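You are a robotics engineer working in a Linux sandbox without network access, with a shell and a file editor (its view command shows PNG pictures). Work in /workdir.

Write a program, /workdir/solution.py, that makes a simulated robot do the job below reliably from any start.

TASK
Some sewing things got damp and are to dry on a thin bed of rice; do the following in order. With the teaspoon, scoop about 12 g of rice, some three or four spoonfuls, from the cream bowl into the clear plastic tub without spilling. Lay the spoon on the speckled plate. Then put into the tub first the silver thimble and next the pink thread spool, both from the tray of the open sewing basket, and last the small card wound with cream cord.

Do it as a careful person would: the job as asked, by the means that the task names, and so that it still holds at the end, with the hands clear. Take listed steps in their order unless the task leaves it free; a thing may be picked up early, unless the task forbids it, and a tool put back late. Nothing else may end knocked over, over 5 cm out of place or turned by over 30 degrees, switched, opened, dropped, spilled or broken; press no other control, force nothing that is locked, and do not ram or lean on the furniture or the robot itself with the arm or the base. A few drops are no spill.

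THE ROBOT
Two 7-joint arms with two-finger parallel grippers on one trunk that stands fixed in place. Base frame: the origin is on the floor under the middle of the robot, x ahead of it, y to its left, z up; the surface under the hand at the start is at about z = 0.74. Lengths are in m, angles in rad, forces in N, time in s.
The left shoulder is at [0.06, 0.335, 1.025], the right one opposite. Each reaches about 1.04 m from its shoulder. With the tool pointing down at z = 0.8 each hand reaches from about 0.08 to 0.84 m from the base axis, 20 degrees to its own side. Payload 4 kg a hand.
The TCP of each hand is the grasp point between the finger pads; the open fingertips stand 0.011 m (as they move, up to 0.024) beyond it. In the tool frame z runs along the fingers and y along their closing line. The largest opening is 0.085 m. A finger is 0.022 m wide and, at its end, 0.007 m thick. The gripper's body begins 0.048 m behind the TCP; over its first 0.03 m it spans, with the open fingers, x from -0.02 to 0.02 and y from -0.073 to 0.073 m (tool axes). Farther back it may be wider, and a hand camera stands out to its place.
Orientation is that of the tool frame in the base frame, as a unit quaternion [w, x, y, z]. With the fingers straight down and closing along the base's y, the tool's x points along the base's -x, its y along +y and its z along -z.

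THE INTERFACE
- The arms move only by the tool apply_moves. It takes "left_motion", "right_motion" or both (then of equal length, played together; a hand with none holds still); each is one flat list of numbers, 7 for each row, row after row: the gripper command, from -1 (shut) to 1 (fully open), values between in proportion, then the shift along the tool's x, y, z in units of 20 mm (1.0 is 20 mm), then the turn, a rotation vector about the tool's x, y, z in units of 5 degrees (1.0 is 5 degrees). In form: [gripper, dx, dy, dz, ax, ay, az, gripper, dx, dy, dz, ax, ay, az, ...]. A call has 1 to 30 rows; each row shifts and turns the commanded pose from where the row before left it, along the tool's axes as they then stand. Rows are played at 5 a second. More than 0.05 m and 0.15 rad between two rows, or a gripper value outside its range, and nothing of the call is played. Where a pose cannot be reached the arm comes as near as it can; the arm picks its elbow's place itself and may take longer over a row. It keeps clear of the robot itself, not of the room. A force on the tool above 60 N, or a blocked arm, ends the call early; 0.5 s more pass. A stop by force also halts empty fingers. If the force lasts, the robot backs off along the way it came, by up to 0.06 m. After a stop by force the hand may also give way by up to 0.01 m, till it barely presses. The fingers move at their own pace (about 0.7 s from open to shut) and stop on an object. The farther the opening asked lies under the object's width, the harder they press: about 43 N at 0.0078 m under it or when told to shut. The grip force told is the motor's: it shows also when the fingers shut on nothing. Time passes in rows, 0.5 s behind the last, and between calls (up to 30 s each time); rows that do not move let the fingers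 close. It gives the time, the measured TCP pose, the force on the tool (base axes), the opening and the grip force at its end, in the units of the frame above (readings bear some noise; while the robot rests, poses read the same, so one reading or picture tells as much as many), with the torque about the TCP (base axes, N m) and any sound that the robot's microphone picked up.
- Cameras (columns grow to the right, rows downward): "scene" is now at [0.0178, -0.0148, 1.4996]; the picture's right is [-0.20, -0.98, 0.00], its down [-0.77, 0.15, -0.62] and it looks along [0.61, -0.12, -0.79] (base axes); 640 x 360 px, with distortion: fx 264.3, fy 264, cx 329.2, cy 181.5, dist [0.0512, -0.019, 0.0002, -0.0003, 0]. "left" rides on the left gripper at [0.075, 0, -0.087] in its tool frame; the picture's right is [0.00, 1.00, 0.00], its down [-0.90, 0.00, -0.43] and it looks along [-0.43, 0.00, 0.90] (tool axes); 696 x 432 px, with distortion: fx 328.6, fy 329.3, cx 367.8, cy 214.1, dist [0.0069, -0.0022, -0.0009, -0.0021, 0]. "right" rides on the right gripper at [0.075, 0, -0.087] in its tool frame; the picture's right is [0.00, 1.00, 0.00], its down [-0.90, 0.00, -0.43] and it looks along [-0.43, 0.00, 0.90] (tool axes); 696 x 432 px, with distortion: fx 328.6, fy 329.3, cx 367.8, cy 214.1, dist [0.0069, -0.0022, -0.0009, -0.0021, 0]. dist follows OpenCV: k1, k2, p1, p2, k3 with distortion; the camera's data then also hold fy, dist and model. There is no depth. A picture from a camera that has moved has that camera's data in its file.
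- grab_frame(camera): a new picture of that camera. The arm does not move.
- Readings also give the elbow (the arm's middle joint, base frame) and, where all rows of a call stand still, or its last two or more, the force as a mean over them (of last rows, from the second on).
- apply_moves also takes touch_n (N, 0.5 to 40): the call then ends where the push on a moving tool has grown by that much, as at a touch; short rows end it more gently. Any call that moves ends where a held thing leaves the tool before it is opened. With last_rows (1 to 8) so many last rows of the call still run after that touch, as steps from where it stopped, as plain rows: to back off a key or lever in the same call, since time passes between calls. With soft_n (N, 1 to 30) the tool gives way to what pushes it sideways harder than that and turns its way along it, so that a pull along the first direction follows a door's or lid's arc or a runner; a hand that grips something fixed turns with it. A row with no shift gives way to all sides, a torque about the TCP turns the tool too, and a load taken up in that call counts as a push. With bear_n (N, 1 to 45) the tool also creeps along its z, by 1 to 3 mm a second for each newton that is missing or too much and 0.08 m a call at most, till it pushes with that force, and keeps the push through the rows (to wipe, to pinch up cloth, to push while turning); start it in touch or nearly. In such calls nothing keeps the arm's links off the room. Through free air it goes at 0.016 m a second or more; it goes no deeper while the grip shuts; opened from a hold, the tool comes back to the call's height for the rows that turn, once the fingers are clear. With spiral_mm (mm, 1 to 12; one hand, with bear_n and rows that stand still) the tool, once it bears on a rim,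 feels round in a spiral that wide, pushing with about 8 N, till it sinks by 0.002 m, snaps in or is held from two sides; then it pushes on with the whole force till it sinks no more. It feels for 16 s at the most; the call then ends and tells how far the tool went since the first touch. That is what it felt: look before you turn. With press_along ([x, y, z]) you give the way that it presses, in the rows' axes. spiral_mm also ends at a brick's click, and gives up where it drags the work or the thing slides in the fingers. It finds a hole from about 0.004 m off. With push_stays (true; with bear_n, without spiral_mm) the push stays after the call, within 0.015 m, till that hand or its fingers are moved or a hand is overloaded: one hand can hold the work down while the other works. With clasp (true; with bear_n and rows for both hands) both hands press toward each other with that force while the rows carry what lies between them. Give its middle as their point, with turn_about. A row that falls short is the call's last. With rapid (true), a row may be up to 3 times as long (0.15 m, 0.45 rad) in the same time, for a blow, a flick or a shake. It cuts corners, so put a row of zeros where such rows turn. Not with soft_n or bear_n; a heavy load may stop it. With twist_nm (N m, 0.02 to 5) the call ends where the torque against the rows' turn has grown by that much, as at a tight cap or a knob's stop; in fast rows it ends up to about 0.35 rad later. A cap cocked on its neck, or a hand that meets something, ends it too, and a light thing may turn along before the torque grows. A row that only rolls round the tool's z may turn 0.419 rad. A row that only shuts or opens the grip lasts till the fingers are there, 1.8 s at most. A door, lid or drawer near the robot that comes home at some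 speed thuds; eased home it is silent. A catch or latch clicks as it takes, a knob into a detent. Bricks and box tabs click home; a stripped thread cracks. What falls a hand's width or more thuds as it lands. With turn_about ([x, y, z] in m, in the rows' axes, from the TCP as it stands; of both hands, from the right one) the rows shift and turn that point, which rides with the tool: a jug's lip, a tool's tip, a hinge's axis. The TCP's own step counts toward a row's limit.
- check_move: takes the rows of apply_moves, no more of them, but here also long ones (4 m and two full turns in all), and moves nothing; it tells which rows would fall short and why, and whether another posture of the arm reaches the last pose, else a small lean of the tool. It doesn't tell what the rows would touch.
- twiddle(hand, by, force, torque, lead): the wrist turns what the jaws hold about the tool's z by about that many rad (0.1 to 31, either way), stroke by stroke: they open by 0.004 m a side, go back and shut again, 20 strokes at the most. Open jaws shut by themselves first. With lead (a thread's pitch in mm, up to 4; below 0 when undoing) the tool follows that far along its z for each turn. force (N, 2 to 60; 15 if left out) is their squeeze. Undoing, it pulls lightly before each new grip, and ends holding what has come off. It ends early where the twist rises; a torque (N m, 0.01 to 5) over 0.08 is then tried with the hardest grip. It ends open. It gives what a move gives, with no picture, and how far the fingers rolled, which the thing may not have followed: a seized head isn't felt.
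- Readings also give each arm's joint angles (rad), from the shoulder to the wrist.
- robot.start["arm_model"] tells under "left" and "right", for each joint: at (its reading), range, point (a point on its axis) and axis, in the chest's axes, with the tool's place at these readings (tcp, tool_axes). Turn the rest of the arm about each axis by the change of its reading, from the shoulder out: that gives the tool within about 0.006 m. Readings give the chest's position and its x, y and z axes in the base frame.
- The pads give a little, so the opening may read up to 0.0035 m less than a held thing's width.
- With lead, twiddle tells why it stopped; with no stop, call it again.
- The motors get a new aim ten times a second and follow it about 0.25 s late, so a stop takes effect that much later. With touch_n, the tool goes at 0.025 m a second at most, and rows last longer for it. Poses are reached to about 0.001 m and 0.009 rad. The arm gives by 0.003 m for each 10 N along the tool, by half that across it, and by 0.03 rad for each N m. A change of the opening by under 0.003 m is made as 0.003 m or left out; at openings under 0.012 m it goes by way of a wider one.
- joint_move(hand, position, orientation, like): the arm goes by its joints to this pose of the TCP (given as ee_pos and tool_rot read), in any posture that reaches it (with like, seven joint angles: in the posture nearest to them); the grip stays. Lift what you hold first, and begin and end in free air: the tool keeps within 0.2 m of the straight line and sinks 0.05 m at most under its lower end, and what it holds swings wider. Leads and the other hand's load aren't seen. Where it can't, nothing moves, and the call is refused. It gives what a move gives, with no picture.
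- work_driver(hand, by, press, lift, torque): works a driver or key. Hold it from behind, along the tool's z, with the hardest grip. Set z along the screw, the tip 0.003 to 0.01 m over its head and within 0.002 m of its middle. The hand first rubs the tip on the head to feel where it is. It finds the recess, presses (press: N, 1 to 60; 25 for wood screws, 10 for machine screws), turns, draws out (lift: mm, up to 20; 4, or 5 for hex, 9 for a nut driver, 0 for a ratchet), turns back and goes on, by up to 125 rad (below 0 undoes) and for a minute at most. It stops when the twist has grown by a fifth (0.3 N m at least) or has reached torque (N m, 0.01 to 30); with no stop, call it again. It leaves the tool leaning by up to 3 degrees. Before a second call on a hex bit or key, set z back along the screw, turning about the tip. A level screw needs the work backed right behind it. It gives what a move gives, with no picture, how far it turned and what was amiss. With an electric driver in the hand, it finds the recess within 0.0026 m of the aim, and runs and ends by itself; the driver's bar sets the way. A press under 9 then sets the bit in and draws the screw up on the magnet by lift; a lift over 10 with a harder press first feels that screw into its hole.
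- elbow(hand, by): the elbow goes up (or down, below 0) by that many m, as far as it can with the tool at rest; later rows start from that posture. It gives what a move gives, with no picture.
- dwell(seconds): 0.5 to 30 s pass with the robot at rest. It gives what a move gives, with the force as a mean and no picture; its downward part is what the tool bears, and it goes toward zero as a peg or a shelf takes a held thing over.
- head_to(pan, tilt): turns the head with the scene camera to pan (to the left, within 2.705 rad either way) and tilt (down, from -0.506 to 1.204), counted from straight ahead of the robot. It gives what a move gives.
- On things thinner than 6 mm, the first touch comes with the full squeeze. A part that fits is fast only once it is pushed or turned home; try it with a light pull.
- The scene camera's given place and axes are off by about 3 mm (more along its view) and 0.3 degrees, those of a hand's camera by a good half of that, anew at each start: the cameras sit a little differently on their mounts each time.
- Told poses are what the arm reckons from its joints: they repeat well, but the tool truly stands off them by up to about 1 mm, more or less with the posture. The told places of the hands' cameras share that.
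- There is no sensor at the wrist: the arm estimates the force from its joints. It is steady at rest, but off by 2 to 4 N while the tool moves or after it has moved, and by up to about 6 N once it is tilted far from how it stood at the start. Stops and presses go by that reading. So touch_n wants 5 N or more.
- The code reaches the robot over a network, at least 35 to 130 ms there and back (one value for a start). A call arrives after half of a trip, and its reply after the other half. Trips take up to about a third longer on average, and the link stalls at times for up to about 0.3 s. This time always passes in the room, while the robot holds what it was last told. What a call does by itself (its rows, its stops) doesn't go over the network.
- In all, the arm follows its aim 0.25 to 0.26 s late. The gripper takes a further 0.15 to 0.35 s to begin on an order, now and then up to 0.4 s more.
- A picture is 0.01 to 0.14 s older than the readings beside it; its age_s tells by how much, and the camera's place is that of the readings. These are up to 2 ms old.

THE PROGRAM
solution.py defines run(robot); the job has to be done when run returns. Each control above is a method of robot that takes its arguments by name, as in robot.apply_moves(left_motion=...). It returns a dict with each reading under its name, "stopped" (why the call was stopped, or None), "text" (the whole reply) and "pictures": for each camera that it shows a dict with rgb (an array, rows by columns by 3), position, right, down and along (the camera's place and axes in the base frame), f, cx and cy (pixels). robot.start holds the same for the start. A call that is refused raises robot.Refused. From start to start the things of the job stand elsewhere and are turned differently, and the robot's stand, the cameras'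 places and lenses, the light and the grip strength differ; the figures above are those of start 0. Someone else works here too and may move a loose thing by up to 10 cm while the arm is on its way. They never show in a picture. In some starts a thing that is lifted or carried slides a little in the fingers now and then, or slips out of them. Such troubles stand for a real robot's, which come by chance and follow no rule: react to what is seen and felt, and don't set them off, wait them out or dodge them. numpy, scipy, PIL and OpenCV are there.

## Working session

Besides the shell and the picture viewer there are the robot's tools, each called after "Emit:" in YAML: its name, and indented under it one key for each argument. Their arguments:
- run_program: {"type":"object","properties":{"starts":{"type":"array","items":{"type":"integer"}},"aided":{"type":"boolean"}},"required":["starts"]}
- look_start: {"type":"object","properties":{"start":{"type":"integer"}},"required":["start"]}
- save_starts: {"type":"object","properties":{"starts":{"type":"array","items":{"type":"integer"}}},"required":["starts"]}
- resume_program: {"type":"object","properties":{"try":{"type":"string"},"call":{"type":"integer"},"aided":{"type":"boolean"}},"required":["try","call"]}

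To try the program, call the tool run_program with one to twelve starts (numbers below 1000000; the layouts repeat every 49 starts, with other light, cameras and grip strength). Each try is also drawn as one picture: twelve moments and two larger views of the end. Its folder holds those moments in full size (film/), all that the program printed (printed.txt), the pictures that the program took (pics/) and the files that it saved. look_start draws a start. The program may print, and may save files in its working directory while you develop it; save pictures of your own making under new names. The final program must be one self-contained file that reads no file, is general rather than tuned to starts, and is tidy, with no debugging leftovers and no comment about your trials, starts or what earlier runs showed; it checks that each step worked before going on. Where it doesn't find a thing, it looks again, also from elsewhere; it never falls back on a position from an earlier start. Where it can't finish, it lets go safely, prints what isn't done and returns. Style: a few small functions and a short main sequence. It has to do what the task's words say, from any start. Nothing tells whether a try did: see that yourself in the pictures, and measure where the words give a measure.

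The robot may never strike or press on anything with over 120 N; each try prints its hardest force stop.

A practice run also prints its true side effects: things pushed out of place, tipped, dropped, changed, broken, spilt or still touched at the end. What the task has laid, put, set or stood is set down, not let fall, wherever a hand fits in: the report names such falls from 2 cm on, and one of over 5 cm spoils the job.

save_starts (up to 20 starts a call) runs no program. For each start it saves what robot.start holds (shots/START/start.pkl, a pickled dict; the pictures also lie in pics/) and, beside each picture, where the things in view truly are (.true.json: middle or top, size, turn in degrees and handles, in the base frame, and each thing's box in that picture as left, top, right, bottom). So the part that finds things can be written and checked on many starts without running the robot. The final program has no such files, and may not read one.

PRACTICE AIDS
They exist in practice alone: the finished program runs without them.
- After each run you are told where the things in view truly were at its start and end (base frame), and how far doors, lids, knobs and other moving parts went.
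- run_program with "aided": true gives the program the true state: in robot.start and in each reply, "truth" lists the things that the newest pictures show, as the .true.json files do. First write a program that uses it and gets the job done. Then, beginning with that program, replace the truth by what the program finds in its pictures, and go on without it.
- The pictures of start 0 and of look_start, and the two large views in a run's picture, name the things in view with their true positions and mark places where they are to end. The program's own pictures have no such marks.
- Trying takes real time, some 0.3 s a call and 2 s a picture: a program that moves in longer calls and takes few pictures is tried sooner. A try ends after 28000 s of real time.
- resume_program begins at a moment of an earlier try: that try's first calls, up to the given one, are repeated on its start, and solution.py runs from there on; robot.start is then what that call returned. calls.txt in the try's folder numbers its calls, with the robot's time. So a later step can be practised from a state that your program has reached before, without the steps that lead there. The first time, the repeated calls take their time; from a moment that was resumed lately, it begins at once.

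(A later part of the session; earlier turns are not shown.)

```bash
cd /workdir; cat dev/p5_arm.py
```

```text
# ---------------------------------------------------------------- an arm

class Arm:
    def __init__(self, robot, side, room):
        self.robot, self.side, self.room = robot, side, room
        self.command, self.picture = 1.0, None
        self.held = self.grip = None        # name of the held thing, the hand's pose in that thing's frame
        self.note(robot.start)

    def note(self, reply):
        self.pose = frame(reply[self.side + "_ee_pos"])
        self.pose[:3, :3] = Rotation.from_quat(np.roll(reply[self.side + "_tool_rot"], -1)).as_matrix()
        self.opening, self.elbow, self.joints = [reply[f"{self.side}_{key}"] for key in ("finger_gap", "elbow", "joint angles")]

    def unfold(self, goal):
        """Goes by the joints to goal, in the posture that the arm works in."""
        self.play(self.rows([raised(self.pose, max(1.11 - self.pose[2, 3], 0))], 0.04, 0.13))
        turn = np.roll(Rotation.from_matrix(goal[:3, :3]).as_quat(), 1)
        self.note(self.robot.joint_move(hand=self.side, position=goal[:3, 3].tolist(), orientation=turn.tolist(), like=POSTURES[self.side]))

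    def untwist(self):
        """Drawn in and put out again, the right arm's first joint comes back from the end of its range."""
        for goal in (hand((0.35, -0.5, 1.05), 0, 15), RESTS["right"]):
            self.follow(self.route(goal) or [self.pose])

    def look(self):
        self.picture = prepared(self.robot.grab_frame(camera=self.side)["pictures"][self.side], self.pose, self.opening)
        return self.picture

    def rows(self, poses, step, turn):
        rows, last = [], self.pose
        for pose in poses:
            spin = turn_between(last, pose)
            count = int(max(gap_between(last, pose) / step, np.linalg.norm(spin) / turn)) + 1
            shift = (pose[:3, 3] - last[:3, 3]) / count
            rows += [[self.command, *(shift @ blend(last, pose, k / count)[:3, :3] / 0.02), *np.degrees(spin / count) / 5]
                     for k in range(count)]
            last = pose
        return np.array(rows)

    def play(self, rows, **stops):
        """Whether the rows ran to their end. The left arm goes in short stretches, to keep its elbow off the wall."""
        stretch = 8 if self.side == "left" and not stops else 30
        for first in range(0, len(rows), stretch):
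            reply = self.robot.apply_moves(**{self.side + "_motion": rows[first:first + stretch].ravel().tolist()}, **stops)
            self.note(reply)
            if self.held and (self.opening < 0.001 or "left the tool" in reply["text"]):
                self.room.lose(self.held, (*(self.pose @ inverse(self.grip))[:2, 3], TABLE))
                name, self.held = self.held, None
                raise Trouble(f"the {name} slipped out")
            if self.held and self.opening < WIDTHS[self.held] / 2:
                self.room.looks[self.held] = None      # it has turned in the fingers
            if reply["stopped"]:
                return False
            if self.elbow[1] > 0.39:
                self.note(self.robot.elbow(hand=self.side, by=0.1))
        return True

    def follow(self, poses, step=0.04, turn=0.13):
        if not self.play(self.rows(poses, step, turn)) or gap_between(self.pose, poses[-1]) > 0.008:
            raise Trouble(f"the {self.side} arm was held up")

    def feel(self, goal):
        """Moves towards goal until it touches something."""
        self.play(self.rows([goal], 0.004, 0.05), touch_n=6)

    def fingers(self, opening):
        self.command, self.held = float(np.clip(opening / 0.0425 - 1, -1, 1)), None
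        self.play(np.array([[self.command, 0, 0, 0, 0, 0, 0]]))

    def boxes(self):
        return hand_boxes(self.opening, apply(inverse(self.grip), BODIES[self.held]) if self.held else np.zeros((0, 3)))

    def in_reach(self, pose):
        """By the wrist's place. Hand and wrist also have to stay off the table and off the wall behind the basket."""
        wrist, leftmost = apply(pose, (0, 0, -HAND_LENGTH)), self.room.places.get("tray", frame((0, 0.3, 0)))[1, 3] + 0.09
        return (0.31 < np.linalg.norm(wrist - SHOULDERS[self.side]) < ARM_SPAN and wrist[2] > TABLE + 0.15
                and pose[1, 3] < leftmost and wrist[1] < max(pose[1, 3], 0.36) + 0.003)

    def sweep(self, a, b):
        """Poses from a to b, turning the way that the wrist allows."""
        first, last = [wrap(np.degrees(np.arctan2(p[0, 1], -p[1, 1])), LEAST_YAW[self.side]) for p in (a, b)]
        count = int(max(gap_between(a, b) / 0.036, abs(last - first) / 14)) + 1
        return [pinned(frame(yaw=first + part * (last - first)) @ blend(frame(yaw=-first) @ a, frame(yaw=-last) @ b, part),
                       (0, 0, 0), blend(a, b, part)[:3, 3]) for part in np.arange(1, count + 1) / count]

    def route(self, goal):
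        """The lowest way to goal that is clear of everything."""
        boxes, cloud, ends = self.boxes(), self.room.cloud(self.held), (self.pose, goal)

        def clear(poses):
            return all(map(self.in_reach, poses)) and all(clearance(pose, boxes, cloud) >= 0.025 for pose in poses)

        for height in np.arange(min(self.pose[2, 3], goal[2, 3], 1.14), 1.15, 0.025):
            a, b = [raised(end, max(height - end[2, 3], 0)) for end in ends]
            if min(clearance(end, boxes, cloud) for end in (a, b)) >= 0.025:
                straight = self.sweep(a, b)
                vias = (frame(detour) @ straight[len(straight) // 2] for detour in DETOURS)
                for way in itertools.chain([straight], (self.sweep(a, via) + self.sweep(via, b) for via in vias if clear([via]))):
                    if clear(way[2::4]) and clear(way):
                        return [a, *way, goal]
        return None

    def passes_check(self, poses):
        poses = [poses[k] for k in sorted(set(np.linspace(0, len(poses) - 1, 28).round().astype(int)))]
        return "every row is in reach" in self.robot.check_move(**{self.side + "_motion": self.rows(poses, 9, 9).ravel().tolist()})

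    def ranked(self, options, ignored, enough, least):
        """The options that are in reach: those with enough clearance in their order, then the others by their clearance."""
        boxes, cloud, tight = self.boxes(), self.room.cloud(self.held, ignored), []
        for option in options:
            if all(map(self.in_reach, option)):
                space = min(clearance(pose, boxes, cloud) for pose in option)
                if space >= enough:
                    yield option
                elif space >= least:
                    tight.append((space, option))
        yield from (option for _, option in sorted(tight, key=lambda pair: -pair[0]))

    def begin(self, options, ignored=None, enough=0.012, least=0.002, pace=1.0):
        """Goes to the start of the best option (a list of poses) that can be done, and returns that option."""
        if self.side == "right" and self.joints[0] < -1.45 and self.joints[1] < -0.3 and pace == 1:
            self.untwist()
        for option in itertools.islice(self.ranked(options, ignored, enough, least), 12):
            way = self.route(option[0])
            if way and self.passes_check(way + option[1:]):
                self.follow(way, 0.04 * pace, 0.13 * pace)
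                return option
        raise NoRoom(f"the {self.side} hand has no room")

    def go(self, goal):
        self.begin([[goal]])
```

```bash
cd /workdir; cat dev/p6_steps.py; cat dev/hook.py
```

```text
# ---------------------------------------------------------------- looking for things

STATIONS = {"left": (360, [(0.42, 0.33), (0.5, 0.24), (0.62, 0.26), (0.76, 0.26)]),
            "right": (90, [(0.38, -0.02), (0.6, -0.02), (0.66, -0.14), (0.6, -0.28), (0.38, -0.22), (0.42, -0.5)])}
RESTS = {"left": hand((0.6, 0.35, 1.09), 360, 15), "right": hand((0.55, -0.33, 1.02), 0, 15)}


def overhead(point, yaw):
    """The hand pose whose camera is at that point and looks straight down."""
    return pinned(hand((0, 0, 0), yaw, 25), LENS, point)


def yaws_near(yaw, step=15):
    return sorted(range(0, 360, step), key=lambda other: abs(wrap(other - yaw)))


def rest(arm):
    if gap_between(arm.pose, RESTS[arm.side]) > 0.01:
        arm.go(RESTS[arm.side])


def tour(arm, shift=(0, 0)):
    """Pairs of pictures of the arm's side of the table."""
    yaw, stations = STATIONS[arm.side]
    poses = [overhead((*np.add(station, shift), 1.2), yaw) @ frame((0, side, 0)) for station in stations for side in (-0.02, 0.02)]
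    if not arm.room.overview:
        arm.unfold(poses[0])
    pictures = []
    for pose in poses:
        arm.go(pose)
        pictures.append(arm.look())
    rest(arm)
    return pictures


def survey(left, right):
    """Finds the things of the job and the clutter round them, from other places too if need be."""
    room = left.room
    for shift in ((0, 0), (-0.03, -0.04), (-0.06, 0.01)):
        basket, table = tour(left, shift), tour(right, shift)
        if not room.overview:
            room.overview, room.clutter = (basket + table)[::2], clutter(basket + table)
        for name in ("bowl", "tub", "plate", "spoon", "card", "glass"):
            if name not in room.places:
                room.find(name, table[::2], (0.55, -0.2, TABLE), 0.42)
        if "tray" not in room.places and room.find("tray", basket[::2], (0.66, 0.3, TABLE + 0.07), 0.2):
            room.places["thimble"] = room.places["spool"] = room.places["tray"]
            room.lost = {"thimble", "spool"}
        if set(room.places) == set(BODIES):
            return
    raise Trouble("not found: " + ", ".join(sorted(set(BODIES) - set(room.places))))


def views(arm, point):
    """Pictures from three places round that point."""
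    pictures = []
    for offset in ((-0.06, 0.065, 0), (-0.015, 0, 0), (-0.06, -0.065, 0)):
        with contextlib.suppress(NoRoom):
            options = [[overhead(apply(frame(point, yaw), offset), yaw)] for yaw in yaws_near(heading(arm.pose))]
            arm.begin(options, enough=0.025, least=0.02, pace=0.4 if arm.held else 1)
            pictures.append(arm.look())
    return pictures


def look_for(arm, name):
    """Searches the table and the vessels near the thing's last place, the likeliest first, and then farther afield."""
    room = arm.room
    last = np.array([*room.places[name][:2, 3], TABLE])
    sites = [(0.03, None, last, 0.125)]
    for vessel, (floor, radius) in VESSELS.items():
        distance = np.linalg.norm(room.places[vessel][:2, 3] - last[:2]) - radius
        if name in FALLEN and distance < 0.15:
            sites.append((distance, vessel, room.places[vessel][:3, 3] + (0, 0, floor), radius))
    sites += [(1, None, np.clip(last + offset, room.extent[0], room.extent[1]), 0.2) for offset in [(0, 0, 0), *DETOURS[-8::2]]]
    for _, vessel, middle, reach in sorted(sites, key=lambda site: site[0]):
        if room.find(name, views(arm, middle + (0, 0, max(0.24, 1.6 * reach))), middle, reach, vessel):
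            return
    room.doubts = []
    raise Trouble(f"the {name} is not to be seen")


def approach(arm, name, options, **how):
    """Begins the best option (hand poses in the thing's frame), sees from there where the thing is, returns the poses."""
    room, steady = arm.room, False
    if name in room.lost:
        look_for(arm, name)
    for _ in range(4):
        before = room.places[name]
        option = arm.begin([[before @ pose for pose in option] for option in options], **how)
        if room.confirm(name, arm.look()) or steady:
            return [room.places[name] @ inverse(before) @ pose for pose in option]
        look_for(arm, name)
        steady = gap_between(before, room.places[name]) < 0.005
    raise Trouble(f"the {name} could not be made out from close by")


def check_laid(arm, name, look, vessel):
    """Makes sure that the thing is in the vessel, seen from here or from round about, or at least not beside it."""
    room, place = arm.room, arm.room.places[name][:3, 3]
    for get_pictures in (lambda: [arm.look()], lambda: views(arm, place + (0, 0, 0.22))):
        pictures = get_pictures()
        if sureness(look, *search(pictures, SHAPES[look], frame(place), 0.03, count=4)[0]) > 1:
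            return
    room.looks[name] = name
    if room.find(name, pictures, (*place[:2], TABLE), 0.15):
        raise Trouble(f"the {name} is beside the {vessel}")
    print(f"The {name} was set down, but it cannot be made out in the {vessel}.")


# ---------------------------------------------------------------- picking up and setting down

WIDTHS = {"spoon": 0.008, "thimble": 0.018, "spool": 0.029, "card": 0.06}
BITES = {"thimble": 0.01, "spool": 0.02, "card": 0.013}     # height of the fingertips over the thing's foot


def grasp(name, yaw, lean, along=0.0, roll=0.0):
    """A hand pose in the thing's frame."""
    height = BITES.get(name, 0.011 * abs(np.sin(np.radians(lean))) + 0.0007)
    return frame(yaw=yaw) @ pinned(frame(roll=roll) @ hand((0, 0, 0), 0, lean), (0, 0, tip_depth(WIDTHS[name])), (along, 0, height))


def pick(arm, name, grasps, **how):
    arm.fingers(WIDTHS[name] + 0.014)
    options = [[raised(pose, 0.05), raised(pose, 0.02), pose] for pose in grasps]
    try:
        above, near, goal = approach(arm, name, options, ignored=name, **how)
    except NoRoom:
        arm.room.doubt(name)
        raise
    arm.follow([near])
    arm.feel(goal if name in BITES else raised(goal, -0.003))
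    if gap_between(arm.pose, goal) < 0.005:
        arm.fingers(0)
    if abs(arm.opening - WIDTHS[name]) > 0.004:
        arm.fingers(WIDTHS[name] + 0.014)
        arm.follow([above])
        arm.room.doubt(name)
        raise Trouble(f"the {name} was missed")
    arm.held, arm.grip = name, inverse(arm.room.places[name]) @ arm.pose
    if name in BITES:
        arm.grip = frame(yaw=-heading(arm.grip)) @ arm.grip
    arm.follow([raised(goal, 0.05)], step=0.015)


def landing(arm, place, height=0.06):
    return [raised(place @ arm.grip, rise) for rise in (height, 0.025, 0)]


def set_down(arm, poses, press=0.004):
    """Lowers the held thing until it touches, lets go and draws back; after too early a touch it tries a little to the side."""
    above, near, goal = poses
    for tries, nudge in enumerate(((0, 0, 0), (0, -0.004, 0), (-0.004, 0, 0), (0.004, 0, 0), (0, 0.004, 0), (0, 0, 0))):
        arm.follow([frame(nudge) @ near], step=0.015)
        arm.feel(frame(nudge) @ raised(goal, -press))
        if arm.pose[2, 3] < goal[2, 3] + 0.006 + 0.002 * tries:
            break
    else:
        arm.follow([above], step=0.015)
        raise Trouble(f"something is in the way of the {arm.held}")
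    goal = frame(nudge) @ goal
    arm.room.places[arm.held] = goal @ inverse(arm.grip)
    if arm.room.looks[arm.held] != arm.held:
        arm.room.lost.add(arm.held)
    arm.fingers(arm.opening + 0.007)
    arm.follow([raised(goal, 0.03)], step=0.01)
    arm.follow([frame(nudge) @ above])


def put_on_table(arm, near, yaws, next_grasp=None):
    """Sets the held thing down on a free spot, where it can be taken with next_grasp if that is given."""
    places = (place for place in arm.room.free_places(arm.held, near, yaws)
              if next_grasp is None or any(arm.ranked([[place @ next_grasp]], None, 0.02, 0.02)))
    set_down(arm, arm.begin((landing(arm, place, 0.04) for place in places), enough=0.025))


def hand_over(giver, taker, grip):
    """In the air, the taker takes the giver's thing with that grip."""
    name, goal, back = giver.held, giver.pose @ inverse(giver.grip) @ grip, frame((0, 0, -0.05))
    taker.fingers(WIDTHS[name] + 0.014)
    taker.go(goal @ back)
    taker.follow([goal], step=0.01)
    taker.fingers(0)
    taken = abs(taker.opening - WIDTHS[name]) < 0.004
    if taken:
        taker.held, taker.grip = name, grip
    empty = giver if taken else taker
    empty.fingers(WIDTHS[name] + 0.014)
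    empty.follow([empty.pose @ back], step=0.01)
    if not taken:
        giver.room.looks[name] = None
        raise Trouble(f"the {name} did not change hands")


# ---------------------------------------------------------------- the rice

# The spoon's tip through the bowl: ahead of the bowl's middle, over the table, and how steeply it points down.
STROKE = [(0.03, 0.1, 0), (-0.03, 0.09, 58), (-0.03, 0.04, 60), (-0.025, 0.025, 58), (-0.015, 0.015, 52), (0, 0.014, 44),
          (0.02, 0.015, 38), (0.035, 0.019, 31.5), (0.045, 0.026, 26.5), (0.053, 0.036, 21), (0.056, 0.05, 14.5),
          (0.052, 0.07, 5), (0.04, 0.085, 0)]
GRAMS_PER_MM2 = 0.00315
FROM_BEHIND = grasp("spoon", 0, 25, -0.02)


def spoon_at(arm, tip, turn):
    return pinned(turn, TIP, tip) @ arm.grip


def put_spoon_aside(arm):
    put_on_table(arm, RESTS["right"][:3, 3], (-30, -60, 0, 30, 60), FROM_BEHIND)


def pick_spoon(arm):
    """Picks the spoon up from behind, or else any way that there is room for; if it lay in rice, that is tipped back."""
    others = [grasp("spoon", yaw, lean, along * (1 if yaw == 0 else -1))
              for along in (-0.015, 0.005, -0.035, -0.052) for lean in (10, 25, 0, -15, 35) for yaw in (0, 180)]
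    pick(arm, "spoon", [FROM_BEHIND, *others], enough=0.009)
    for vessel in ("bowl", "tub"):
        if arm.room.looks["spoon"] in FALLEN["spoon", vessel]:
            pour(arm, vessel, (0, 0))


def turn_over(left, right):
    """The left hand takes the upturned spoon by its end and rolls it over, and the right hand takes it back."""
    if right.held:
        right.go(frame((0.42, -0.1, 1.05), -90) @ right.grip)
        hand_over(right, left, UPTURNED @ pinned(frame(roll=180) @ hand((0, 0, 0), 0, 90), (0, 0, tip_depth(0.008)), (-0.052, 0, 0.0012)))
        left.grip, left.room.looks["spoon"] = inverse(UPTURNED) @ left.grip, None
        left.follow([left.pose @ frame(yaw=-angle * np.sign(left.joints[6])) for angle in (90, 180)])
    hand_over(left, right, raised(FROM_BEHIND, -0.006))
    left.unfold(RESTS["left"])


def take_spoon(left, right):
    """Gets hold of the spoon from behind and right side up; if it does not lie right for that, it is first laid in the open."""
    for _ in range(9):
        from_behind = right.held and gap_between(right.grip, FROM_BEHIND) < 0.005 and np.linalg.norm(turn_between(right.grip, FROM_BEHIND)) < 0.05
        if from_behind and right.room.looks["spoon"] == "spoon":
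            return
        if left.held or from_behind and right.room.looks["spoon"] == "upturned spoon":
            turn_over(left, right)
        elif right.held:
            put_spoon_aside(right)
        else:
            rest(left)
            pick_spoon(right)
    raise Trouble("the spoon could not be taken properly")


def scoop(arm, heading_wanted, dip):
    """Fills the spoon; tilting it to the sides and forward by dip then leaves the loose grains in the bowl."""
    options = [[frame(yaw=yaw) @ spoon_at(arm, (x, 0, z), frame(pitch=pitch)) for x, z, pitch in STROKE]
               for yaw in yaws_near(heading_wanted)]
    poses = approach(arm, "bowl", options, ignored="bowl")
    arm.follow(poses[1:3], step=0.02)
    level = poses[-1] @ inverse(arm.grip)
    shake = [level @ frame(pitch=pitch, roll=roll) @ arm.grip for pitch, roll in ((0, 10), (0, -10), (-5, 0), (dip, 0), (0, 0))]
    arm.follow(poses[3:] + shake, step=0.006, turn=0.05)


def tipping(arm, place, yaw, aside):
    """Hand poses that tip the spoon out over that place, over its tip or somewhat aside of it."""
    tilts = ((0, 0.09), (10, 0.07), (25, 0.052), (45, 0.038), (68 + abs(aside) / 4, 0.033))
    return [spoon_at(arm, np.add(place, (0, 0, z)), frame(yaw=yaw + aside, pitch=tilt) @ frame(yaw=-aside)) for tilt, z in tilts]


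def pour(arm, vessel, place):
    yaws = yaws_near(heading(inverse(arm.room.places[vessel]) @ arm.pose))
    options = [tipping(arm, (*place, 0.03 * (vessel == "bowl")), yaw, aside) for yaw in yaws for aside in (0, -25, 25, -45, 45)]
    poses = approach(arm, vessel, options, enough=0.007, pace=0.4)
    arm.follow(poses[1:], step=0.008, turn=0.07)
    arm.room.spoonfuls += vessel == "tub"
    arm.follow(poses[-2::-1])


def look_into_tub(arm):
    """A picture of the tub's floor, taken with the hand rolled so that the spoon does not hide it."""
    options = [[pinned(frame(yaw=yaw, roll=roll) @ hand((0, 0, 0), 0, 25), LENS, (0, 0, 0.24))]
               for yaw in yaws_near(heading(arm.pose)) for roll in (25, -25)]
    approach(arm, "tub", options)
    return arm.picture


def fill_tub(left, arm):
    """Spoons rice onto the barest part of the tub's floor until there is enough."""
    room, along, grams = arm.room, -0.025, 0
    while room.spoonfuls < 7:
        if room.spoonfuls:
            picture = look_into_tub(arm)
            cover = rice_cover(picture, room.places["tub"])
            grams, along = cover.sum() * GRAMS_PER_MM2, (np.convolve(cover.sum(0), np.hanning(55), "valid").argmin() - 25) / 1000
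            if room.spoonfuls >= 3 and grams > 10.8:
                return
            if arm.held and np.linalg.norm(bowl_shift([picture], arm.pose @ inverse(arm.grip))) > 0.012:
                room.looks["spoon"] = None
        take_spoon(left, arm)
        scoop(arm, (75 if along > 0 else -50) + heading(room.places["tub"]), 11 if grams < 8.6 else 22)
        pour(arm, "tub", (0.004, along))
    raise Trouble("there is too little rice in the tub")


def lay_spoon(left, arm):
    take_spoon(left, arm)
    options = [landing(arm, frame((0, 0, 0.008), yaw), 0.11) for yaw in yaws_near(heading(arm.pose), 30)]
    set_down(arm, approach(arm, "plate", options, enough=0.01))
    check_laid(arm, "spoon", "laid spoon", "plate")


# ---------------------------------------------------------------- the sewing things

SLOTS = {"thimble": (-0.018, 0.036), "spool": (0.02, 0.036), "card": (0.0, -0.016)}


def bring_over(left, name):
    """The right hand does not reach the tray, nor the left one the tub: the thing changes hands on the table."""
    if not left.held:
        leans = itertools.product((0, 10, -10, 20, -20), repeat=2)
        pick(left, name, [grasp(name, yaw, lean, 0, roll) for roll, lean in leans for yaw in yaws_near(60)], enough=0.006, least=0.001)
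    put_on_table(left, np.array([0.46, 0.08]), yaws_near(heading(left.pose), 30))


def put_in_tub(left, right, name):
    room = right.room
    if left.held or room.places[name][1, 3] > 0.16:
        rest(right)
        bring_over(left, name)
    rest(left)
    if not right.held:
        yaws = sorted((0, 180), key=lambda yaw: abs(wrap(yaw + heading(room.places[name])))) if name == "card" else yaws_near(0)
        pick(right, name, [grasp(name, yaw, 25, -0.008 * (name == "card")) for yaw in yaws])
    poses = landing(right, frame((*SLOTS[name], 0.009)), 0.07)
    _, *poses = approach(right, "tub", [[frame((-0.08, 0, 0.04)) @ poses[0], *poses]], ignored="tub", least=0)
    right.follow(poses[:1])
    set_down(right, poses, press=0)
    check_laid(right, name, room.looks[name] or name, "tub")


# ---------------------------------------------------------------- the job

def attempt(robot, step, *arguments):
    """Whether the step worked, at the sixth try at the latest."""
    for _ in range(6):
        try:
            step(*arguments)
            return True
        except (Trouble, robot.Refused) as trouble:
            print(f"Trouble: {trouble}.")
    return False


def clear_hand(arm):
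    if arm.held:
        put_on_table(arm, arm.pose[:3, 3], yaws_near(heading(arm.pose), 30))
    rest(arm)


def run(robot):
    room = Room()
    left, right = Arm(robot, "left", room), Arm(robot, "right", room)
    steps = [("finding the things", survey, left, right), ("rice into the tub", fill_tub, left, right),
             ("spoon onto the plate", lay_spoon, left, right), *((f"{name} into the tub", put_in_tub, left, right, name) for name in SLOTS)]
    while steps and attempt(robot, *steps[0][1:]):
        steps.pop(0)
    for arm in (left, right):
        attempt(robot, clear_hand, arm)
    if steps:
        print("Not done: " + ", ".join(step[0] for step in steps) + ".")


# ======== practice hook
import pickle, traceback, time as _time
NAMES={'bowl':'cereal bowl','tub':'notions tub','plate':'plate','glass':'drinking glass','spoon':'teaspoon','card':'card of piping cord','spool':'thread spool','thimble':'thimble','tray':'notions tray'}
KNOWN={};COUNT=itertools.count();CLOCK=[0.0];LOG=open('log.txt','w')
def log(*a):
    print('%6.1f'%CLOCK[0],*a,file=LOG,flush=True)
def mm(v): return '('+' '.join('%.0f'%(1000*x) for x in v)+')'
OTHER=[]
def learn(truth):
    for t in truth or []:
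        k=t['name']
        if k not in NAMES.values() and k not in('starch can','steam iron','elastic roll'): continue
        if k=='thread spool':
            if not OTHER or any(np.linalg.norm(np.array(t['centre'])-o)<0.015 for o in OTHER): continue
        old=KNOWN.get(k);KNOWN[k]=t
        held=[NAMES[a.held] for a in ARMS if a.held]
        if old and k not in held and (np.linalg.norm(np.array(t['centre'])-old['centre'])>0.003 or abs(old.get('tilt',0)-t.get('tilt',0))>5):
            log('MOVED',k,mm(old['centre']),'->',mm(t['centre']),'yaw',t.get('yaw'),'tilt',t.get('tilt'))
        if k in('cereal bowl','notions tub','drinking glass') and not OTHER:
            off=np.array(t['centre'])-{'cereal bowl':(.59,-.2,0),'notions tub':(.77,-.18,0),'drinking glass':(.405,-.178,0)}[k];off[2]=0
            OTHER[:]=[off+(.65,.275,.825),off+(.605,.362,.825)]
ARMS=[];STACK=[]
_init=Arm.__init__
def __init__(s,*a): ARMS.append(s);_init(s,*a)
Arm.__init__=__init__
_note=Arm.note
def note(s,r):
    _note(s,r);CLOCK[0]=r['time']
    extra=[l[:90] for l in r['text'].split('\n') if l.startswith(('heard','stopped','the ')) ]
    log('  ',s.side[0],mm(s.pose[:3,3]),'yaw %.0f'%heading(s.pose),'gap',s.opening,'elb',mm(r[s.side+'_elbow']),'q',np.round(r[s.side+'_joint angles'],1).tolist(),extra or '')
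Arm.note=note
import sys as _sys
def look(s):
    r=s.robot.grab_frame(camera=s.side);pic=r['pictures'][s.side];learn(r.get('truth'))
    tag='_'.join(STACK[-1]) if STACK else 'x';n=next(COUNT)
    pickle.dump(dict(pic=pic,truth=r.get('truth'),known=dict(KNOWN),pose=s.pose,opening=s.opening,tag=tag,places=dict(s.room.places),held=s.held,grip=s.grip),open('v%02d_%s.pkl'%(n,tag),'wb'))
    t=KNOWN.get(NAMES.get(s.held))
    if t:
        S=s.pose@inverse(s.grip);want=apply(S,(0,0,{'spoon':.007,'thimble':.0105,'spool':.015,'card':.015}[s.held]))
        log('INHAND',n,s.held,'off',mm((t['centre']-want)@S[:3,:3]),'tilt',t.get('tilt'),'vs %.0f'%np.degrees(np.arccos(min(1,S[2,2]))))
    s.picture=prepared(pic,s.pose,s.opening);return s.picture
Arm.look=look
def err(room,name):
    t=KNOWN.get(NAMES[name])
    if not t or name not in room.places: return ''
    p=room.places[name];per=SHAPES[name]['period']
    if room.looks[name]!=name: return '%s %s y%.0f/%s tilt %s'%(room.looks[name],mm(apply(p,(0,0,.013))-t['centre']),heading(p),t['yaw'],t.get('tilt'))
    return mm(p[:2,3]-t['centre'][:2])+(' %.0f'%((heading(p)-t['yaw']+(90 if name in('tub','tray') else 0)+per/2)%per-per/2) if per else '')
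_confirm,_find=Room.confirm,Room.find
def fit_of(s,name,pictures):
    sh=SHAPES[s.looks[name]];return refine(pictures,sh,s.places[name]@inverse(sh['seat']),.008,.4)[0]
def confirm(s,name,picture):
    fit=fit_of(s,name,[picture]);ok=_confirm(s,name,picture);log('CONFIRM',name,ok,'%.2f'%fit,err(s,name));return ok
def find(s,name,pictures,*a):
    t=_time.process_time();ok=_find(s,name,pictures,*a);log('FIND',name,ok,'%.2f'%fit_of(s,name,pictures) if ok else a[2:],err(s,name),'cpu %.0f'%(_time.process_time()-t));return ok
Room.confirm,Room.find=confirm,find
_check=Arm.passes_check
def passes_check(s,p):
    ok=_check(s,p)
    if not ok: log('CHECKFAIL',mm(p[-1][:3,3]),'%.0f'%heading(p[-1]))
    return ok
Arm.passes_check=passes_check
def traced(name,quiet=False):
    f=globals()[name]
    def g(*a,**k):
        words=[x.replace(' ','') for x in a if isinstance(x,str)]
        if not quiet: log('>>',name,*words)
        STACK.append([name]+words)
        try: r=f(*a,**k)
        except Trouble as e:
            if name in('pick',): log('TROUBLE',name,e)
            raise
        finally: STACK.pop()
        if isinstance(r,(float,bool)): log('<<',name,round(r,4))
        if name=='bowl_shift': log('<< spoon_slide',mm(r),np.linalg.norm(r).round(4))
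        if name=='rice_cover': log('<< rice mm2',r.sum(),'g %.1f'%(r.sum()*GRAMS_PER_MM2))
        return r
    globals()[name]=g
for _n in ('survey','look_for','pick','scoop','pour','lay_spoon','put_in_tub','put_on_table','turn_over'): traced(_n)
for _n in ('look_into_tub','check_laid','bowl_shift','rice_cover'): traced(_n,True)
def print(*a,file=None,**k):
    import builtins
    if file is None: log('PRINT',*a)
    else: builtins.print(*a,file=file,**k)
_run=run
def run(robot):
    learn(robot.start.get('truth'));learn(robot.start.get('truth'))
    try: _run(robot);log('END')
    except Exception as e:
        log('EXC',traceback.format_exc()[-500:])
        for a in ARMS:
            if a.command<0:
                try:
                    a.held=None;a.look();a.fingers(.085);a.follow(a.sweep(a.pose,overhead((*a.pose[:2,3],1.15),heading(a.pose))));a.look()
                except Exception as e: log('EXC2',e)
```

```bash
cd /workdir; ls runs | tail -30; grep -v "^ *[0-9.]*    [lr] " runs/036*66*/log.txt | tail -90
```

```text
033_start59
033_start69
033_start78
033_start91
034_start57
034_start58
034_start59
034_start60
034_start61
034_start62
034_start63
034_start64
034_start65
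034_start66
034_start67
034_start68
035_start57
035_start59
036_start58
036_start60
036_start61
036_start62
036_start63
036_start64
036_start65
036_start66
036_start67
036_start68
036_start70
036_start71
 499.3 FIND spoon False (None,) None (66 76 -182) y0/106.0 tilt 146 cpu 5
 507.3 MOVED teaspoon (343 -425 935) -> (328 -648 935) yaw 103.0 tilt 146
 509.1 MOVED teaspoon (328 -648 935) -> (395 -602 934) yaw 101.0 tilt 146
 510.8 MOVED teaspoon (395 -602 934) -> (459 -648 935) yaw 99.0 tilt 145
 510.8 FIND spoon False (None,) None (-50 299 -182) y0/99.0 tilt 145 cpu 5
 510.8 TROUBLE pick the spoon is not to be seen
 510.8 PRINT Trouble: the spoon is not to be seen.
 510.8 >> lay_spoon
 510.8 >> pick spoon
 516.4 >> look_for spoon
 519.0 MOVED teaspoon (459 -648 935) -> (329 -429 856) yaw 95.0 tilt 146
 520.7 MOVED teaspoon (329 -429 856) -> (394 -383 854) yaw 94.0 tilt 146
 522.4 MOVED teaspoon (394 -383 854) -> (458 -430 854) yaw 93.0 tilt 146
 522.4 FIND spoon False (None,) None (-49 81 -101) y0/93.0 tilt 146 cpu 4
 528.7 MOVED teaspoon (458 -430 854) -> (374 -458 748) yaw 130.0 tilt 176
 532.0 << spoon_slide (1 -1 -10) 0.0101
 532.0 FIND spoon True 0.41 upturned spoon (-1 -1 5) y130/130.0 tilt 176 cpu 6
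 540.8 CONFIRM spoon True 0.46 upturned spoon (-1 1 5) y130/130.0 tilt 176
 546.8 >> turn_over
 593.3 >> put_on_table
 607.8 >> pick spoon
 608.9 >> look_for spoon
 610.7 MOVED teaspoon (374 -458 748) -> (411 -352 747) yaw 60.0 tilt 5
 614.1 FIND spoon True 0.53 (0 -0) 0 cpu 4
 619.9 CONFIRM spoon True 0.40 (-1 0) -2
 628.4 INHAND 98 spoon off (-3 0 -1) tilt 5 vs 0
 628.4 CONFIRM plate True 0.79 (-2 -1)
 636.1 MOVED teaspoon (543 -558 863) -> (544 -559 755) yaw 60.0 tilt 5
 636.1 >> put_in_tub thimble
 639.3 >> pick thimble
 640.5 >> look_for thimble
 645.9 FIND thimble True 0.25 (0 3) cpu 0
 650.3 CONFIRM thimble True 0.46 (-0 1)
 655.7 >> put_on_table
 675.5 >> pick thimble
 680.5 MOVED thimble (775 375 820) -> (450 89 750) yaw 103.0 tilt 0
 680.5 CONFIRM thimble True 0.52 (-1 0)
 691.0 INHAND 105 thimble off (-0 0 1) tilt 1 vs 0
 691.0 CONFIRM tub True 0.96 (-1 0) 0
 698.9 MOVED notions tub (820 -180 765) -> (816 -176 765) yaw 91.0 tilt 0
 698.9 MOVED thimble (722 -143 869) -> (798 -141 758) yaw 7.0 tilt 10
 698.9 >> put_in_tub spool
 702.0 >> pick spool
 703.2 >> look_for spool
 708.8 FIND spool True 0.97 (0 3) cpu 0
 711.1 CONFIRM spool True 0.97 (1 2)
 716.9 >> put_on_table
 733.0 >> pick spool
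 738.4 MOVED thread spool (835 350 825) -> (469 90 755) yaw 103.0 tilt 0
 738.4 CONFIRM spool True 0.99 (-0 -1)
 747.7 INHAND 112 spool off (-1 1 2) tilt 3 vs 0
 747.7 CONFIRM tub True 0.82 (-1 -0) -1
 755.6 MOVED notions tub (816 -176 765) -> (817 -169 765) yaw 92.0 tilt 0
 755.6 MOVED thimble (798 -141 758) -> (796 -123 756) yaw -3.0 tilt 14
 755.6 MOVED thread spool (759 -143 875) -> (841 -152 761) yaw 74.0 tilt 7
 755.6 >> put_in_tub card
 755.6 >> pick card
 757.0 TROUBLE pick the right hand has no room
 757.0 PRINT Trouble: the right hand has no room.
 757.0 >> put_in_tub card
 757.0 >> pick card
 757.8 >> look_for card
 765.2 FIND card True 0.69 (-0 1) 2 cpu 0
 765.2 TROUBLE pick the right hand has no room
 765.2 PRINT Trouble: the right hand has no room.
 765.2 >> put_in_tub card
 765.2 >> pick card
 766.4 >> look_for card
 771.8 FIND card True 0.37 (9 -11) 1 cpu 0
 771.8 TROUBLE pick the right hand has no room
 771.8 PRINT Trouble: the right hand has no room.
 771.8 >> put_in_tub card
 771.8 >> pick card
 773.0 >> look_for card
 778.3 FIND card True 0.30 (-14 -11) 1 cpu 0
 788.0 CONFIRM card True 0.41 (-14 -11) 2
 801.6 INHAND 124 card off (-18 1 -0) tilt 1 vs 0
 801.6 CONFIRM tub True 0.95 (-1 -1) -0
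 804.3 PRINT Trouble: the right arm was held up.
 804.3 >> put_in_tub card
 806.1 PRINT Trouble: the right arm was held up.
 806.1 >> put_in_tub card
 807.3 INHAND 125 card off (-18 0 -0) tilt 5 vs 0
 807.3 CONFIRM tub True 0.95 (-1 -1) -0
 809.9 PRINT Trouble: the right arm was held up.
 809.9 >> put_on_table
 812.7 PRINT Trouble: the right arm was held up.
 812.7 >> put_on_table
 823.4 PRINT Not done: card into the tub.
 823.4 END
```

```bash
cd /workdir; awk '$1>=675' runs/036_start66/log.txt | cut -c1-230 | head -150
```

```text
 675.5    l (600 349 1091) yaw -0 gap 0.0232 elb (209 299 1417) q [0.2, 0.4, 0.4, 1.3, -0.2, 1.2, 0.2] 
 675.5 >> pick thimble
 676.6    r (550 -330 1021) yaw 0 gap 0.0323 elb (193 -450 1406) q [-0.7, 0.5, -1.0, 1.6, 0.5, 1.0, -0.4] 
 680.5    r (450 80 822) yaw 90 gap 0.0323 elb (424 -334 1237) q [0.0, 1.1, -1.1, 1.7, 1.0, 0.7, 0.2] 
 680.5 MOVED thimble (775 375 820) -> (450 89 750) yaw 103.0 tilt 0
 680.5 CONFIRM thimble True 0.52 (-1 0)
 681.4    r (448 79 792) yaw 90 gap 0.0323 elb (430 -326 1226) q [0.0, 1.1, -1.0, 1.7, 1.0, 0.6, 0.1] 
 683.2    r (450 79 771) yaw 90 gap 0.0323 elb (434 -320 1217) q [0.1, 1.1, -1.0, 1.7, 1.1, 0.6, 0.1] 
 684.5    r (450 79 772) yaw 90 gap 0.0168 elb (433 -317 1220) q [0.1, 1.1, -1.0, 1.7, 1.1, 0.6, 0.1] 
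 685.9    r (450 79 822) yaw 90 gap 0.0168 elb (423 -333 1238) q [0.0, 1.1, -1.1, 1.7, 1.0, 0.7, 0.2] 
 691.0    r (712 -144 889) yaw 0 gap 0.0168 elb (365 -320 1314) q [0.1, 0.8, -0.5, 1.4, 0.8, 0.8, -0.9] 
 691.0 INHAND 105 thimble off (-0 0 1) tilt 1 vs 0
 691.0 CONFIRM tub True 0.96 (-1 0) 0
 692.4    r (791 -144 851) yaw 0 gap 0.0168 elb (418 -308 1245) q [0.1, 1.0, -0.5, 1.0, 0.8, 0.8, -0.7] 
 693.7    r (789 -144 805) yaw -0 gap 0.0168 elb (429 -304 1226) q [0.1, 1.1, -0.5, 1.1, 0.9, 0.8, -0.8] 
 695.7    r (791 -144 782) yaw 0 gap 0.0168 elb (436 -303 1213) q [0.1, 1.1, -0.5, 1.1, 0.9, 0.7, -0.8] 
 696.8    r (791 -145 782) yaw 0 gap 0.0244 elb (436 -303 1212) q [0.1, 1.1, -0.5, 1.1, 0.9, 0.7, -0.8] 
 698.0    r (790 -144 810) yaw 0 gap 0.0244 elb (428 -304 1228) q [0.1, 1.1, -0.5, 1.1, 0.9, 0.8, -0.8] 
 698.9    r (791 -144 851) yaw -0 gap 0.0244 elb (418 -306 1245) q [0.1, 1.0, -0.5, 1.0, 0.8, 0.9, -0.8] 
 698.9 MOVED notions tub (820 -180 765) -> (816 -176 765) yaw 91.0 tilt 0
 698.9 MOVED thimble (722 -143 869) -> (798 -141 758) yaw 7.0 tilt 10
 698.9 >> put_in_tub spool
 702.0    r (549 -330 1019) yaw -0 gap 0.0244 elb (187 -429 1414) q [-0.6, 0.4, -0.9, 1.6, 0.4, 1.0, -0.4] 
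 702.0 >> pick spool
 703.2    l (599 349 1091) yaw -0 gap 0.0433 elb (209 299 1417) q [0.2, 0.4, 0.4, 1.3, -0.2, 1.2, 0.2] 
 703.2 >> look_for spool
 705.2    l (635 360 939) yaw 15 gap 0.0433 elb (254 267 1393) q [0.3, 0.5, 0.5, 1.7, -0.3, 0.6, -0.0] 
 706.9    l (697 309 940) yaw 15 gap 0.0433 elb (293 236 1362) q [0.4, 0.6, 0.5, 1.5, -0.3, 0.7, -0.1] 
 708.8    l (649 256 940) yaw 0 gap 0.0433 elb (253 256 1391) q [0.4, 0.5, 0.4, 1.7, -0.3, 0.6, 0.1] 
 708.8 FIND spool True 0.97 (0 3) cpu 0
 711.1    l (827 351 901) yaw 15 gap 0.0433 elb (418 284 1242) q [0.1, 1.0, 0.4, 0.8, -0.3, 1.1, -0.1] 
 711.1 CONFIRM spool True 0.97 (1 2)
 712.0    l (830 349 876) yaw 15 gap 0.0433 elb (422 282 1234) q [0.1, 1.0, 0.4, 0.8, -0.3, 1.0, -0.1] 
 713.9    l (826 350 848) yaw 15 gap 0.0433 elb (426 279 1226) q [0.2, 1.1, 0.4, 0.8, -0.4, 1.0, -0.1] 
 715.5    l (827 349 849) yaw 15 gap 0.0276 elb (427 279 1224) q [0.2, 1.1, 0.4, 0.8, -0.3, 1.0, -0.1] 
 716.9    l (828 350 901) yaw 15 gap 0.0276 elb (418 282 1241) q [0.2, 1.0, 0.4, 0.7, -0.3, 1.1, -0.1] 
 716.9 >> put_on_table
 720.0    l (609 254 918) yaw 23 gap 0.0276 elb (248 196 1377) q [0.6, 0.6, 0.6, 1.7, -0.2, 0.7, -0.4] 
 722.2    l (460 88 885) yaw 30 gap 0.0276 elb (133 105 1373) q [1.3, 0.6, 0.8, 1.9, -0.2, 0.7, -1.0] 
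 723.1    l (461 88 818) yaw 30 gap 0.0276 elb (161 72 1342) q [1.2, 0.7, 0.7, 1.9, -0.2, 0.5, -1.0] 
 723.9    l (462 85 805) yaw 30 gap 0.0276 elb (169 65 1333) q [1.2, 0.7, 0.7, 1.9, -0.2, 0.5, -1.0] 
 726.2    l (462 86 779) yaw 30 gap 0.0276 elb (181 55 1320) q [1.2, 0.8, 0.6, 1.9, -0.3, 0.4, -1.0] ['stopped in row 8 (left hand): the force on the tool changed by as much as was asked; the c']
 727.4    l (462 86 779) yaw 30 gap 0.0349 elb (181 55 1320) q [1.2, 0.8, 0.6, 1.9, -0.3, 0.4, -1.0] 
 728.5    l (462 85 809) yaw 30 gap 0.0349 elb (168 68 1336) q [1.2, 0.7, 0.7, 1.9, -0.2, 0.5, -1.0] 
 729.3    l (462 85 819) yaw 30 gap 0.0349 elb (163 72 1341) q [1.2, 0.7, 0.7, 1.9, -0.2, 0.5, -1.0] 
 731.5    l (551 254 1001) yaw 11 gap 0.0349 elb (176 248 1421) q [0.7, 0.3, 0.6, 1.7, -0.1, 0.9, -0.2] 
 733.0    l (601 351 1090) yaw -0 gap 0.0349 elb (215 288 1414) q [0.3, 0.4, 0.5, 1.3, -0.3, 1.2, 0.2] 
 733.0 >> pick spool
 734.4    r (549 -329 1020) yaw -0 gap 0.0433 elb (187 -429 1414) q [-0.6, 0.4, -0.9, 1.6, 0.4, 1.0, -0.4] 
 738.4    r (462 86 831) yaw 30 gap 0.0433 elb (298 -188 1342) q [0.6, 0.7, -0.5, 1.8, 1.1, 0.5, -1.3] 
 738.4 MOVED thread spool (835 350 825) -> (469 90 755) yaw 103.0 tilt 0
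 738.4 CONFIRM spool True 0.99 (-0 -1)
 739.4    r (460 84 801) yaw 30 gap 0.0433 elb (300 -169 1330) q [0.6, 0.8, -0.4, 1.8, 1.2, 0.4, -1.4] 
 741.1    r (460 84 782) yaw 30 gap 0.0433 elb (298 -151 1322) q [0.7, 0.8, -0.3, 1.8, 1.3, 0.4, -1.5] 
 743.1    r (460 84 782) yaw 30 gap 0.0276 elb (298 -151 1322) q [0.7, 0.8, -0.3, 1.8, 1.3, 0.4, -1.5] 
 744.5    r (460 84 832) yaw 30 gap 0.0276 elb (294 -187 1344) q [0.6, 0.7, -0.5, 1.8, 1.1, 0.5, -1.3] 
 747.7    r (750 -143 900) yaw -0 gap 0.0276 elb (381 -315 1296) q [0.1, 0.9, -0.5, 1.2, 0.8, 0.8, -0.8] 
 747.7 INHAND 112 spool off (-1 1 2) tilt 3 vs 0
 747.7 CONFIRM tub True 0.82 (-1 -0) -1
 748.9    r (825 -139 860) yaw 0 gap 0.0276 elb (433 -298 1216) q [0.1, 1.1, -0.6, 0.8, 0.8, 1.0, -0.6] 
 750.1    r (825 -140 817) yaw 0 gap 0.0276 elb (441 -296 1200) q [0.1, 1.1, -0.5, 0.9, 0.8, 0.9, -0.7] 
 752.0    r (824 -140 791) yaw 0 gap 0.0276 elb (445 -293 1191) q [0.1, 1.2, -0.5, 0.9, 0.8, 0.8, -0.7] 
 753.5    r (824 -140 791) yaw 0 gap 0.0349 elb (445 -293 1191) q [0.1, 1.2, -0.5, 0.9, 0.8, 0.8, -0.7] 
 754.9    r (825 -139 821) yaw 0 gap 0.0349 elb (440 -292 1201) q [0.1, 1.1, -0.5, 0.9, 0.8, 0.9, -0.7] 
 755.6    r (824 -140 860) yaw 0 gap 0.0344 elb (433 -298 1218) q [0.1, 1.1, -0.6, 0.8, 0.8, 0.9, -0.6] 
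 755.6 MOVED notions tub (816 -176 765) -> (817 -169 765) yaw 92.0 tilt 0
 755.6 MOVED thimble (798 -141 758) -> (796 -123 756) yaw -3.0 tilt 14
 755.6 MOVED thread spool (759 -143 875) -> (841 -152 761) yaw 74.0 tilt 7
 755.6 >> put_in_tub card
 755.6 >> pick card
 757.0    r (825 -140 861) yaw 0 gap 0.0748 elb (433 -299 1218) q [0.1, 1.1, -0.6, 0.8, 0.8, 0.9, -0.6] 
 757.0 TROUBLE pick the right hand has no room
 757.0 PRINT Trouble: the right hand has no room.
 757.0 >> put_in_tub card
 757.0 >> pick card
 757.8    r (825 -140 861) yaw 0 gap 0.0748 elb (433 -299 1218) q [0.1, 1.1, -0.6, 0.8, 0.8, 0.9, -0.6] 
 757.8 >> look_for card
 761.0    r (477 5 868) yaw 0 gap 0.0748 elb (261 -201 1371) q [0.6, 0.6, -0.4, 1.8, 1.0, 0.7, -1.6] 
 762.9    r (522 -50 869) yaw -15 gap 0.0748 elb (276 -210 1365) q [0.5, 0.6, -0.3, 1.7, 0.9, 0.8, -1.7] 
 765.2    r (457 -42 870) yaw -45 gap 0.0748 elb (258 -161 1356) q [0.7, 0.7, -0.3, 1.6, 0.7, 1.0, -2.2] 
 765.2 FIND card True 0.69 (-0 1) 2 cpu 0
 765.2 TROUBLE pick the right hand has no room
 765.2 PRINT Trouble: the right hand has no room.
 765.2 >> put_in_tub card
 765.2 >> pick card
 766.4    r (457 -43 870) yaw -45 gap 0.0748 elb (258 -162 1356) q [0.7, 0.7, -0.3, 1.6, 0.7, 1.0, -2.2] 
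 766.4 >> look_for card
 768.2    r (548 49 869) yaw -45 gap 0.0748 elb (306 -104 1280) q [0.8, 0.9, -0.2, 1.1, 0.7, 1.3, -1.9] 
 770.1    r (534 -30 870) yaw -45 gap 0.0748 elb (296 -154 1325) q [0.7, 0.8, -0.2, 1.4, 0.7, 1.1, -2.0] 
 771.8    r (456 -42 871) yaw -45 gap 0.0748 elb (254 -160 1357) q [0.7, 0.7, -0.2, 1.7, 0.7, 1.0, -2.1] 
 771.8 FIND card True 0.37 (9 -11) 1 cpu 0
 771.8 TROUBLE pick the right hand has no room
 771.8 PRINT Trouble: the right hand has no room.
 771.8 >> put_in_tub card
 771.8 >> pick card
 773.0    r (456 -42 870) yaw -45 gap 0.0748 elb (255 -160 1357) q [0.7, 0.7, -0.2, 1.6, 0.7, 1.0, -2.1] 
 773.0 >> look_for card
 775.0    r (557 38 869) yaw -45 gap 0.0748 elb (311 -111 1282) q [0.7, 0.9, -0.2, 1.1, 0.7, 1.2, -1.9] 
 776.6    r (543 -40 870) yaw -45 gap 0.0748 elb (300 -162 1327) q [0.6, 0.8, -0.3, 1.4, 0.7, 1.1, -2.0] 
 778.3    r (465 -55 870) yaw -45 gap 0.0748 elb (258 -167 1358) q [0.7, 0.7, -0.2, 1.7, 0.7, 1.0, -2.1] 
 778.3 FIND card True 0.30 (-14 -11) 1 cpu 0
 785.4    r (567 -37 831) yaw 156 gap 0.0748 elb (472 -320 1109) q [0.0, 1.4, -1.4, 0.8, 0.9, 1.7, 1.9] 
 788.0    r (566 -63 820) yaw -141 gap 0.0748 elb (458 -216 1102) q [0.3, 1.4, -1.2, 0.6, 1.1, 2.0, 3.0] 
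 788.0 CONFIRM card True 0.41 (-14 -11) 2
 788.8    r (565 -62 791) yaw -140 gap 0.0748 elb (461 -216 1082) q [0.3, 1.4, -1.3, 0.6, 1.2, 1.9, 3.0] 
 790.6    r (565 -63 768) yaw -140 gap 0.0748 elb (463 -218 1071) q [0.3, 1.5, -1.3, 0.6, 1.2, 1.9, 3.0] 
 792.3    r (565 -63 769) yaw -140 gap 0.0603 elb (463 -218 1071) q [0.3, 1.5, -1.3, 0.6, 1.2, 1.9, 3.0] 
 793.6    r (565 -62 820) yaw -140 gap 0.0603 elb (457 -215 1102) q [0.3, 1.4, -1.3, 0.6, 1.2, 2.0, 3.0] 
 800.3    r (696 -169 882) yaw 21 gap 0.0603 elb (367 -409 1301) q [-0.2, 0.9, -0.8, 1.5, 0.9, 0.7, -0.5] 
 801.6    r (720 -192 888) yaw 0 gap 0.0603 elb (368 -362 1310) q [-0.1, 0.8, -0.6, 1.4, 0.9, 0.8, -0.9] 
 801.6 INHAND 124 card off (-18 1 -0) tilt 1 vs 0
 801.6 CONFIRM tub True 0.95 (-1 -1) -0
 802.9    r (801 -185 848) yaw 1 gap 0.0603 elb (424 -352 1235) q [-0.0, 1.1, -0.7, 1.1, 0.9, 0.8, -0.7] 
 804.3    r (803 -187 817) yaw 1 gap 0.0603 elb (432 -353 1220) q [-0.0, 1.1, -0.6, 1.1, 0.9, 0.8, -0.7] 
 804.3 PRINT Trouble: the right arm was held up.
 804.3 >> put_in_tub card
 806.1    r (719 -188 874) yaw 2 gap 0.0603 elb (373 -361 1305) q [-0.1, 0.9, -0.6, 1.4, 0.9, 0.7, -0.9] 
 806.1 PRINT Trouble: the right arm was held up.
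 806.1 >> put_in_tub card
 807.3    r (722 -188 888) yaw 1 gap 0.0603 elb (370 -365 1308) q [-0.1, 0.8, -0.7, 1.4, 0.9, 0.8, -0.8] 
 807.3 INHAND 125 card off (-18 0 -0) tilt 5 vs 0
 807.3 CONFIRM tub True 0.95 (-1 -1) -0
 808.5    r (800 -186 848) yaw 2 gap 0.0603 elb (422 -348 1239) q [-0.0, 1.0, -0.6, 1.1, 0.9, 0.8, -0.7] 
 809.9    r (802 -185 816) yaw 1 gap 0.0603 elb (431 -349 1223) q [-0.0, 1.1, -0.6, 1.1, 0.9, 0.8, -0.7] 
 809.9 PRINT Trouble: the right arm was held up.
 809.9 >> put_on_table
 812.7    r (773 -351 796) yaw 0 gap 0.0603 elb (398 -458 1241) q [-0.3, 1.0, -0.6, 1.3, 0.9, 0.6, -0.6] 
 812.7 PRINT Trouble: the right arm was held up.
 812.7 >> put_on_table
 814.5    r (754 -350 809) yaw -0 gap 0.0603 elb (384 -459 1261) q [-0.4, 1.0, -0.6, 1.4, 0.9, 0.6, -0.6] 
 815.5    r (754 -350 794) yaw 0 gap 0.0603 elb (389 -456 1255) q [-0.3, 1.0, -0.6, 1.4, 1.0, 0.6, -0.7] 
 817.8    r (755 -349 771) yaw 0 gap 0.0603 elb (398 -458 1240) q [-0.3, 1.0, -0.6, 1.4, 1.0, 0.5, -0.7] ['stopped in row 8 (right hand): the force on the tool changed by as much as was asked; the ']
 818.9    r (755 -350 771) yaw 0 gap 0.068 elb (398 -458 1241) q [-0.3, 1.0, -0.6, 1.4, 1.0, 0.5, -0.7] 
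 820.1    r (754 -350 799) yaw -0 gap 0.068 elb (387 -459 1256) q [-0.4, 1.0, -0.6, 1.4, 1.0, 0.6, -0.7] 
 820.8    r (755 -350 809) yaw 0 gap 0.068 elb (384 -459 1261) q [-0.4, 1.0, -0.6, 1.4, 1.0, 0.6, -0.6] 
 823.4    r (550 -328 1020) yaw 0 gap 0.068 elb (194 -449 1406) q [-0.7, 0.4, -1.0, 1.6, 0.5, 1.0, -0.4] 
 823.4 PRINT Not done: card into the tub.
 823.4 END
```

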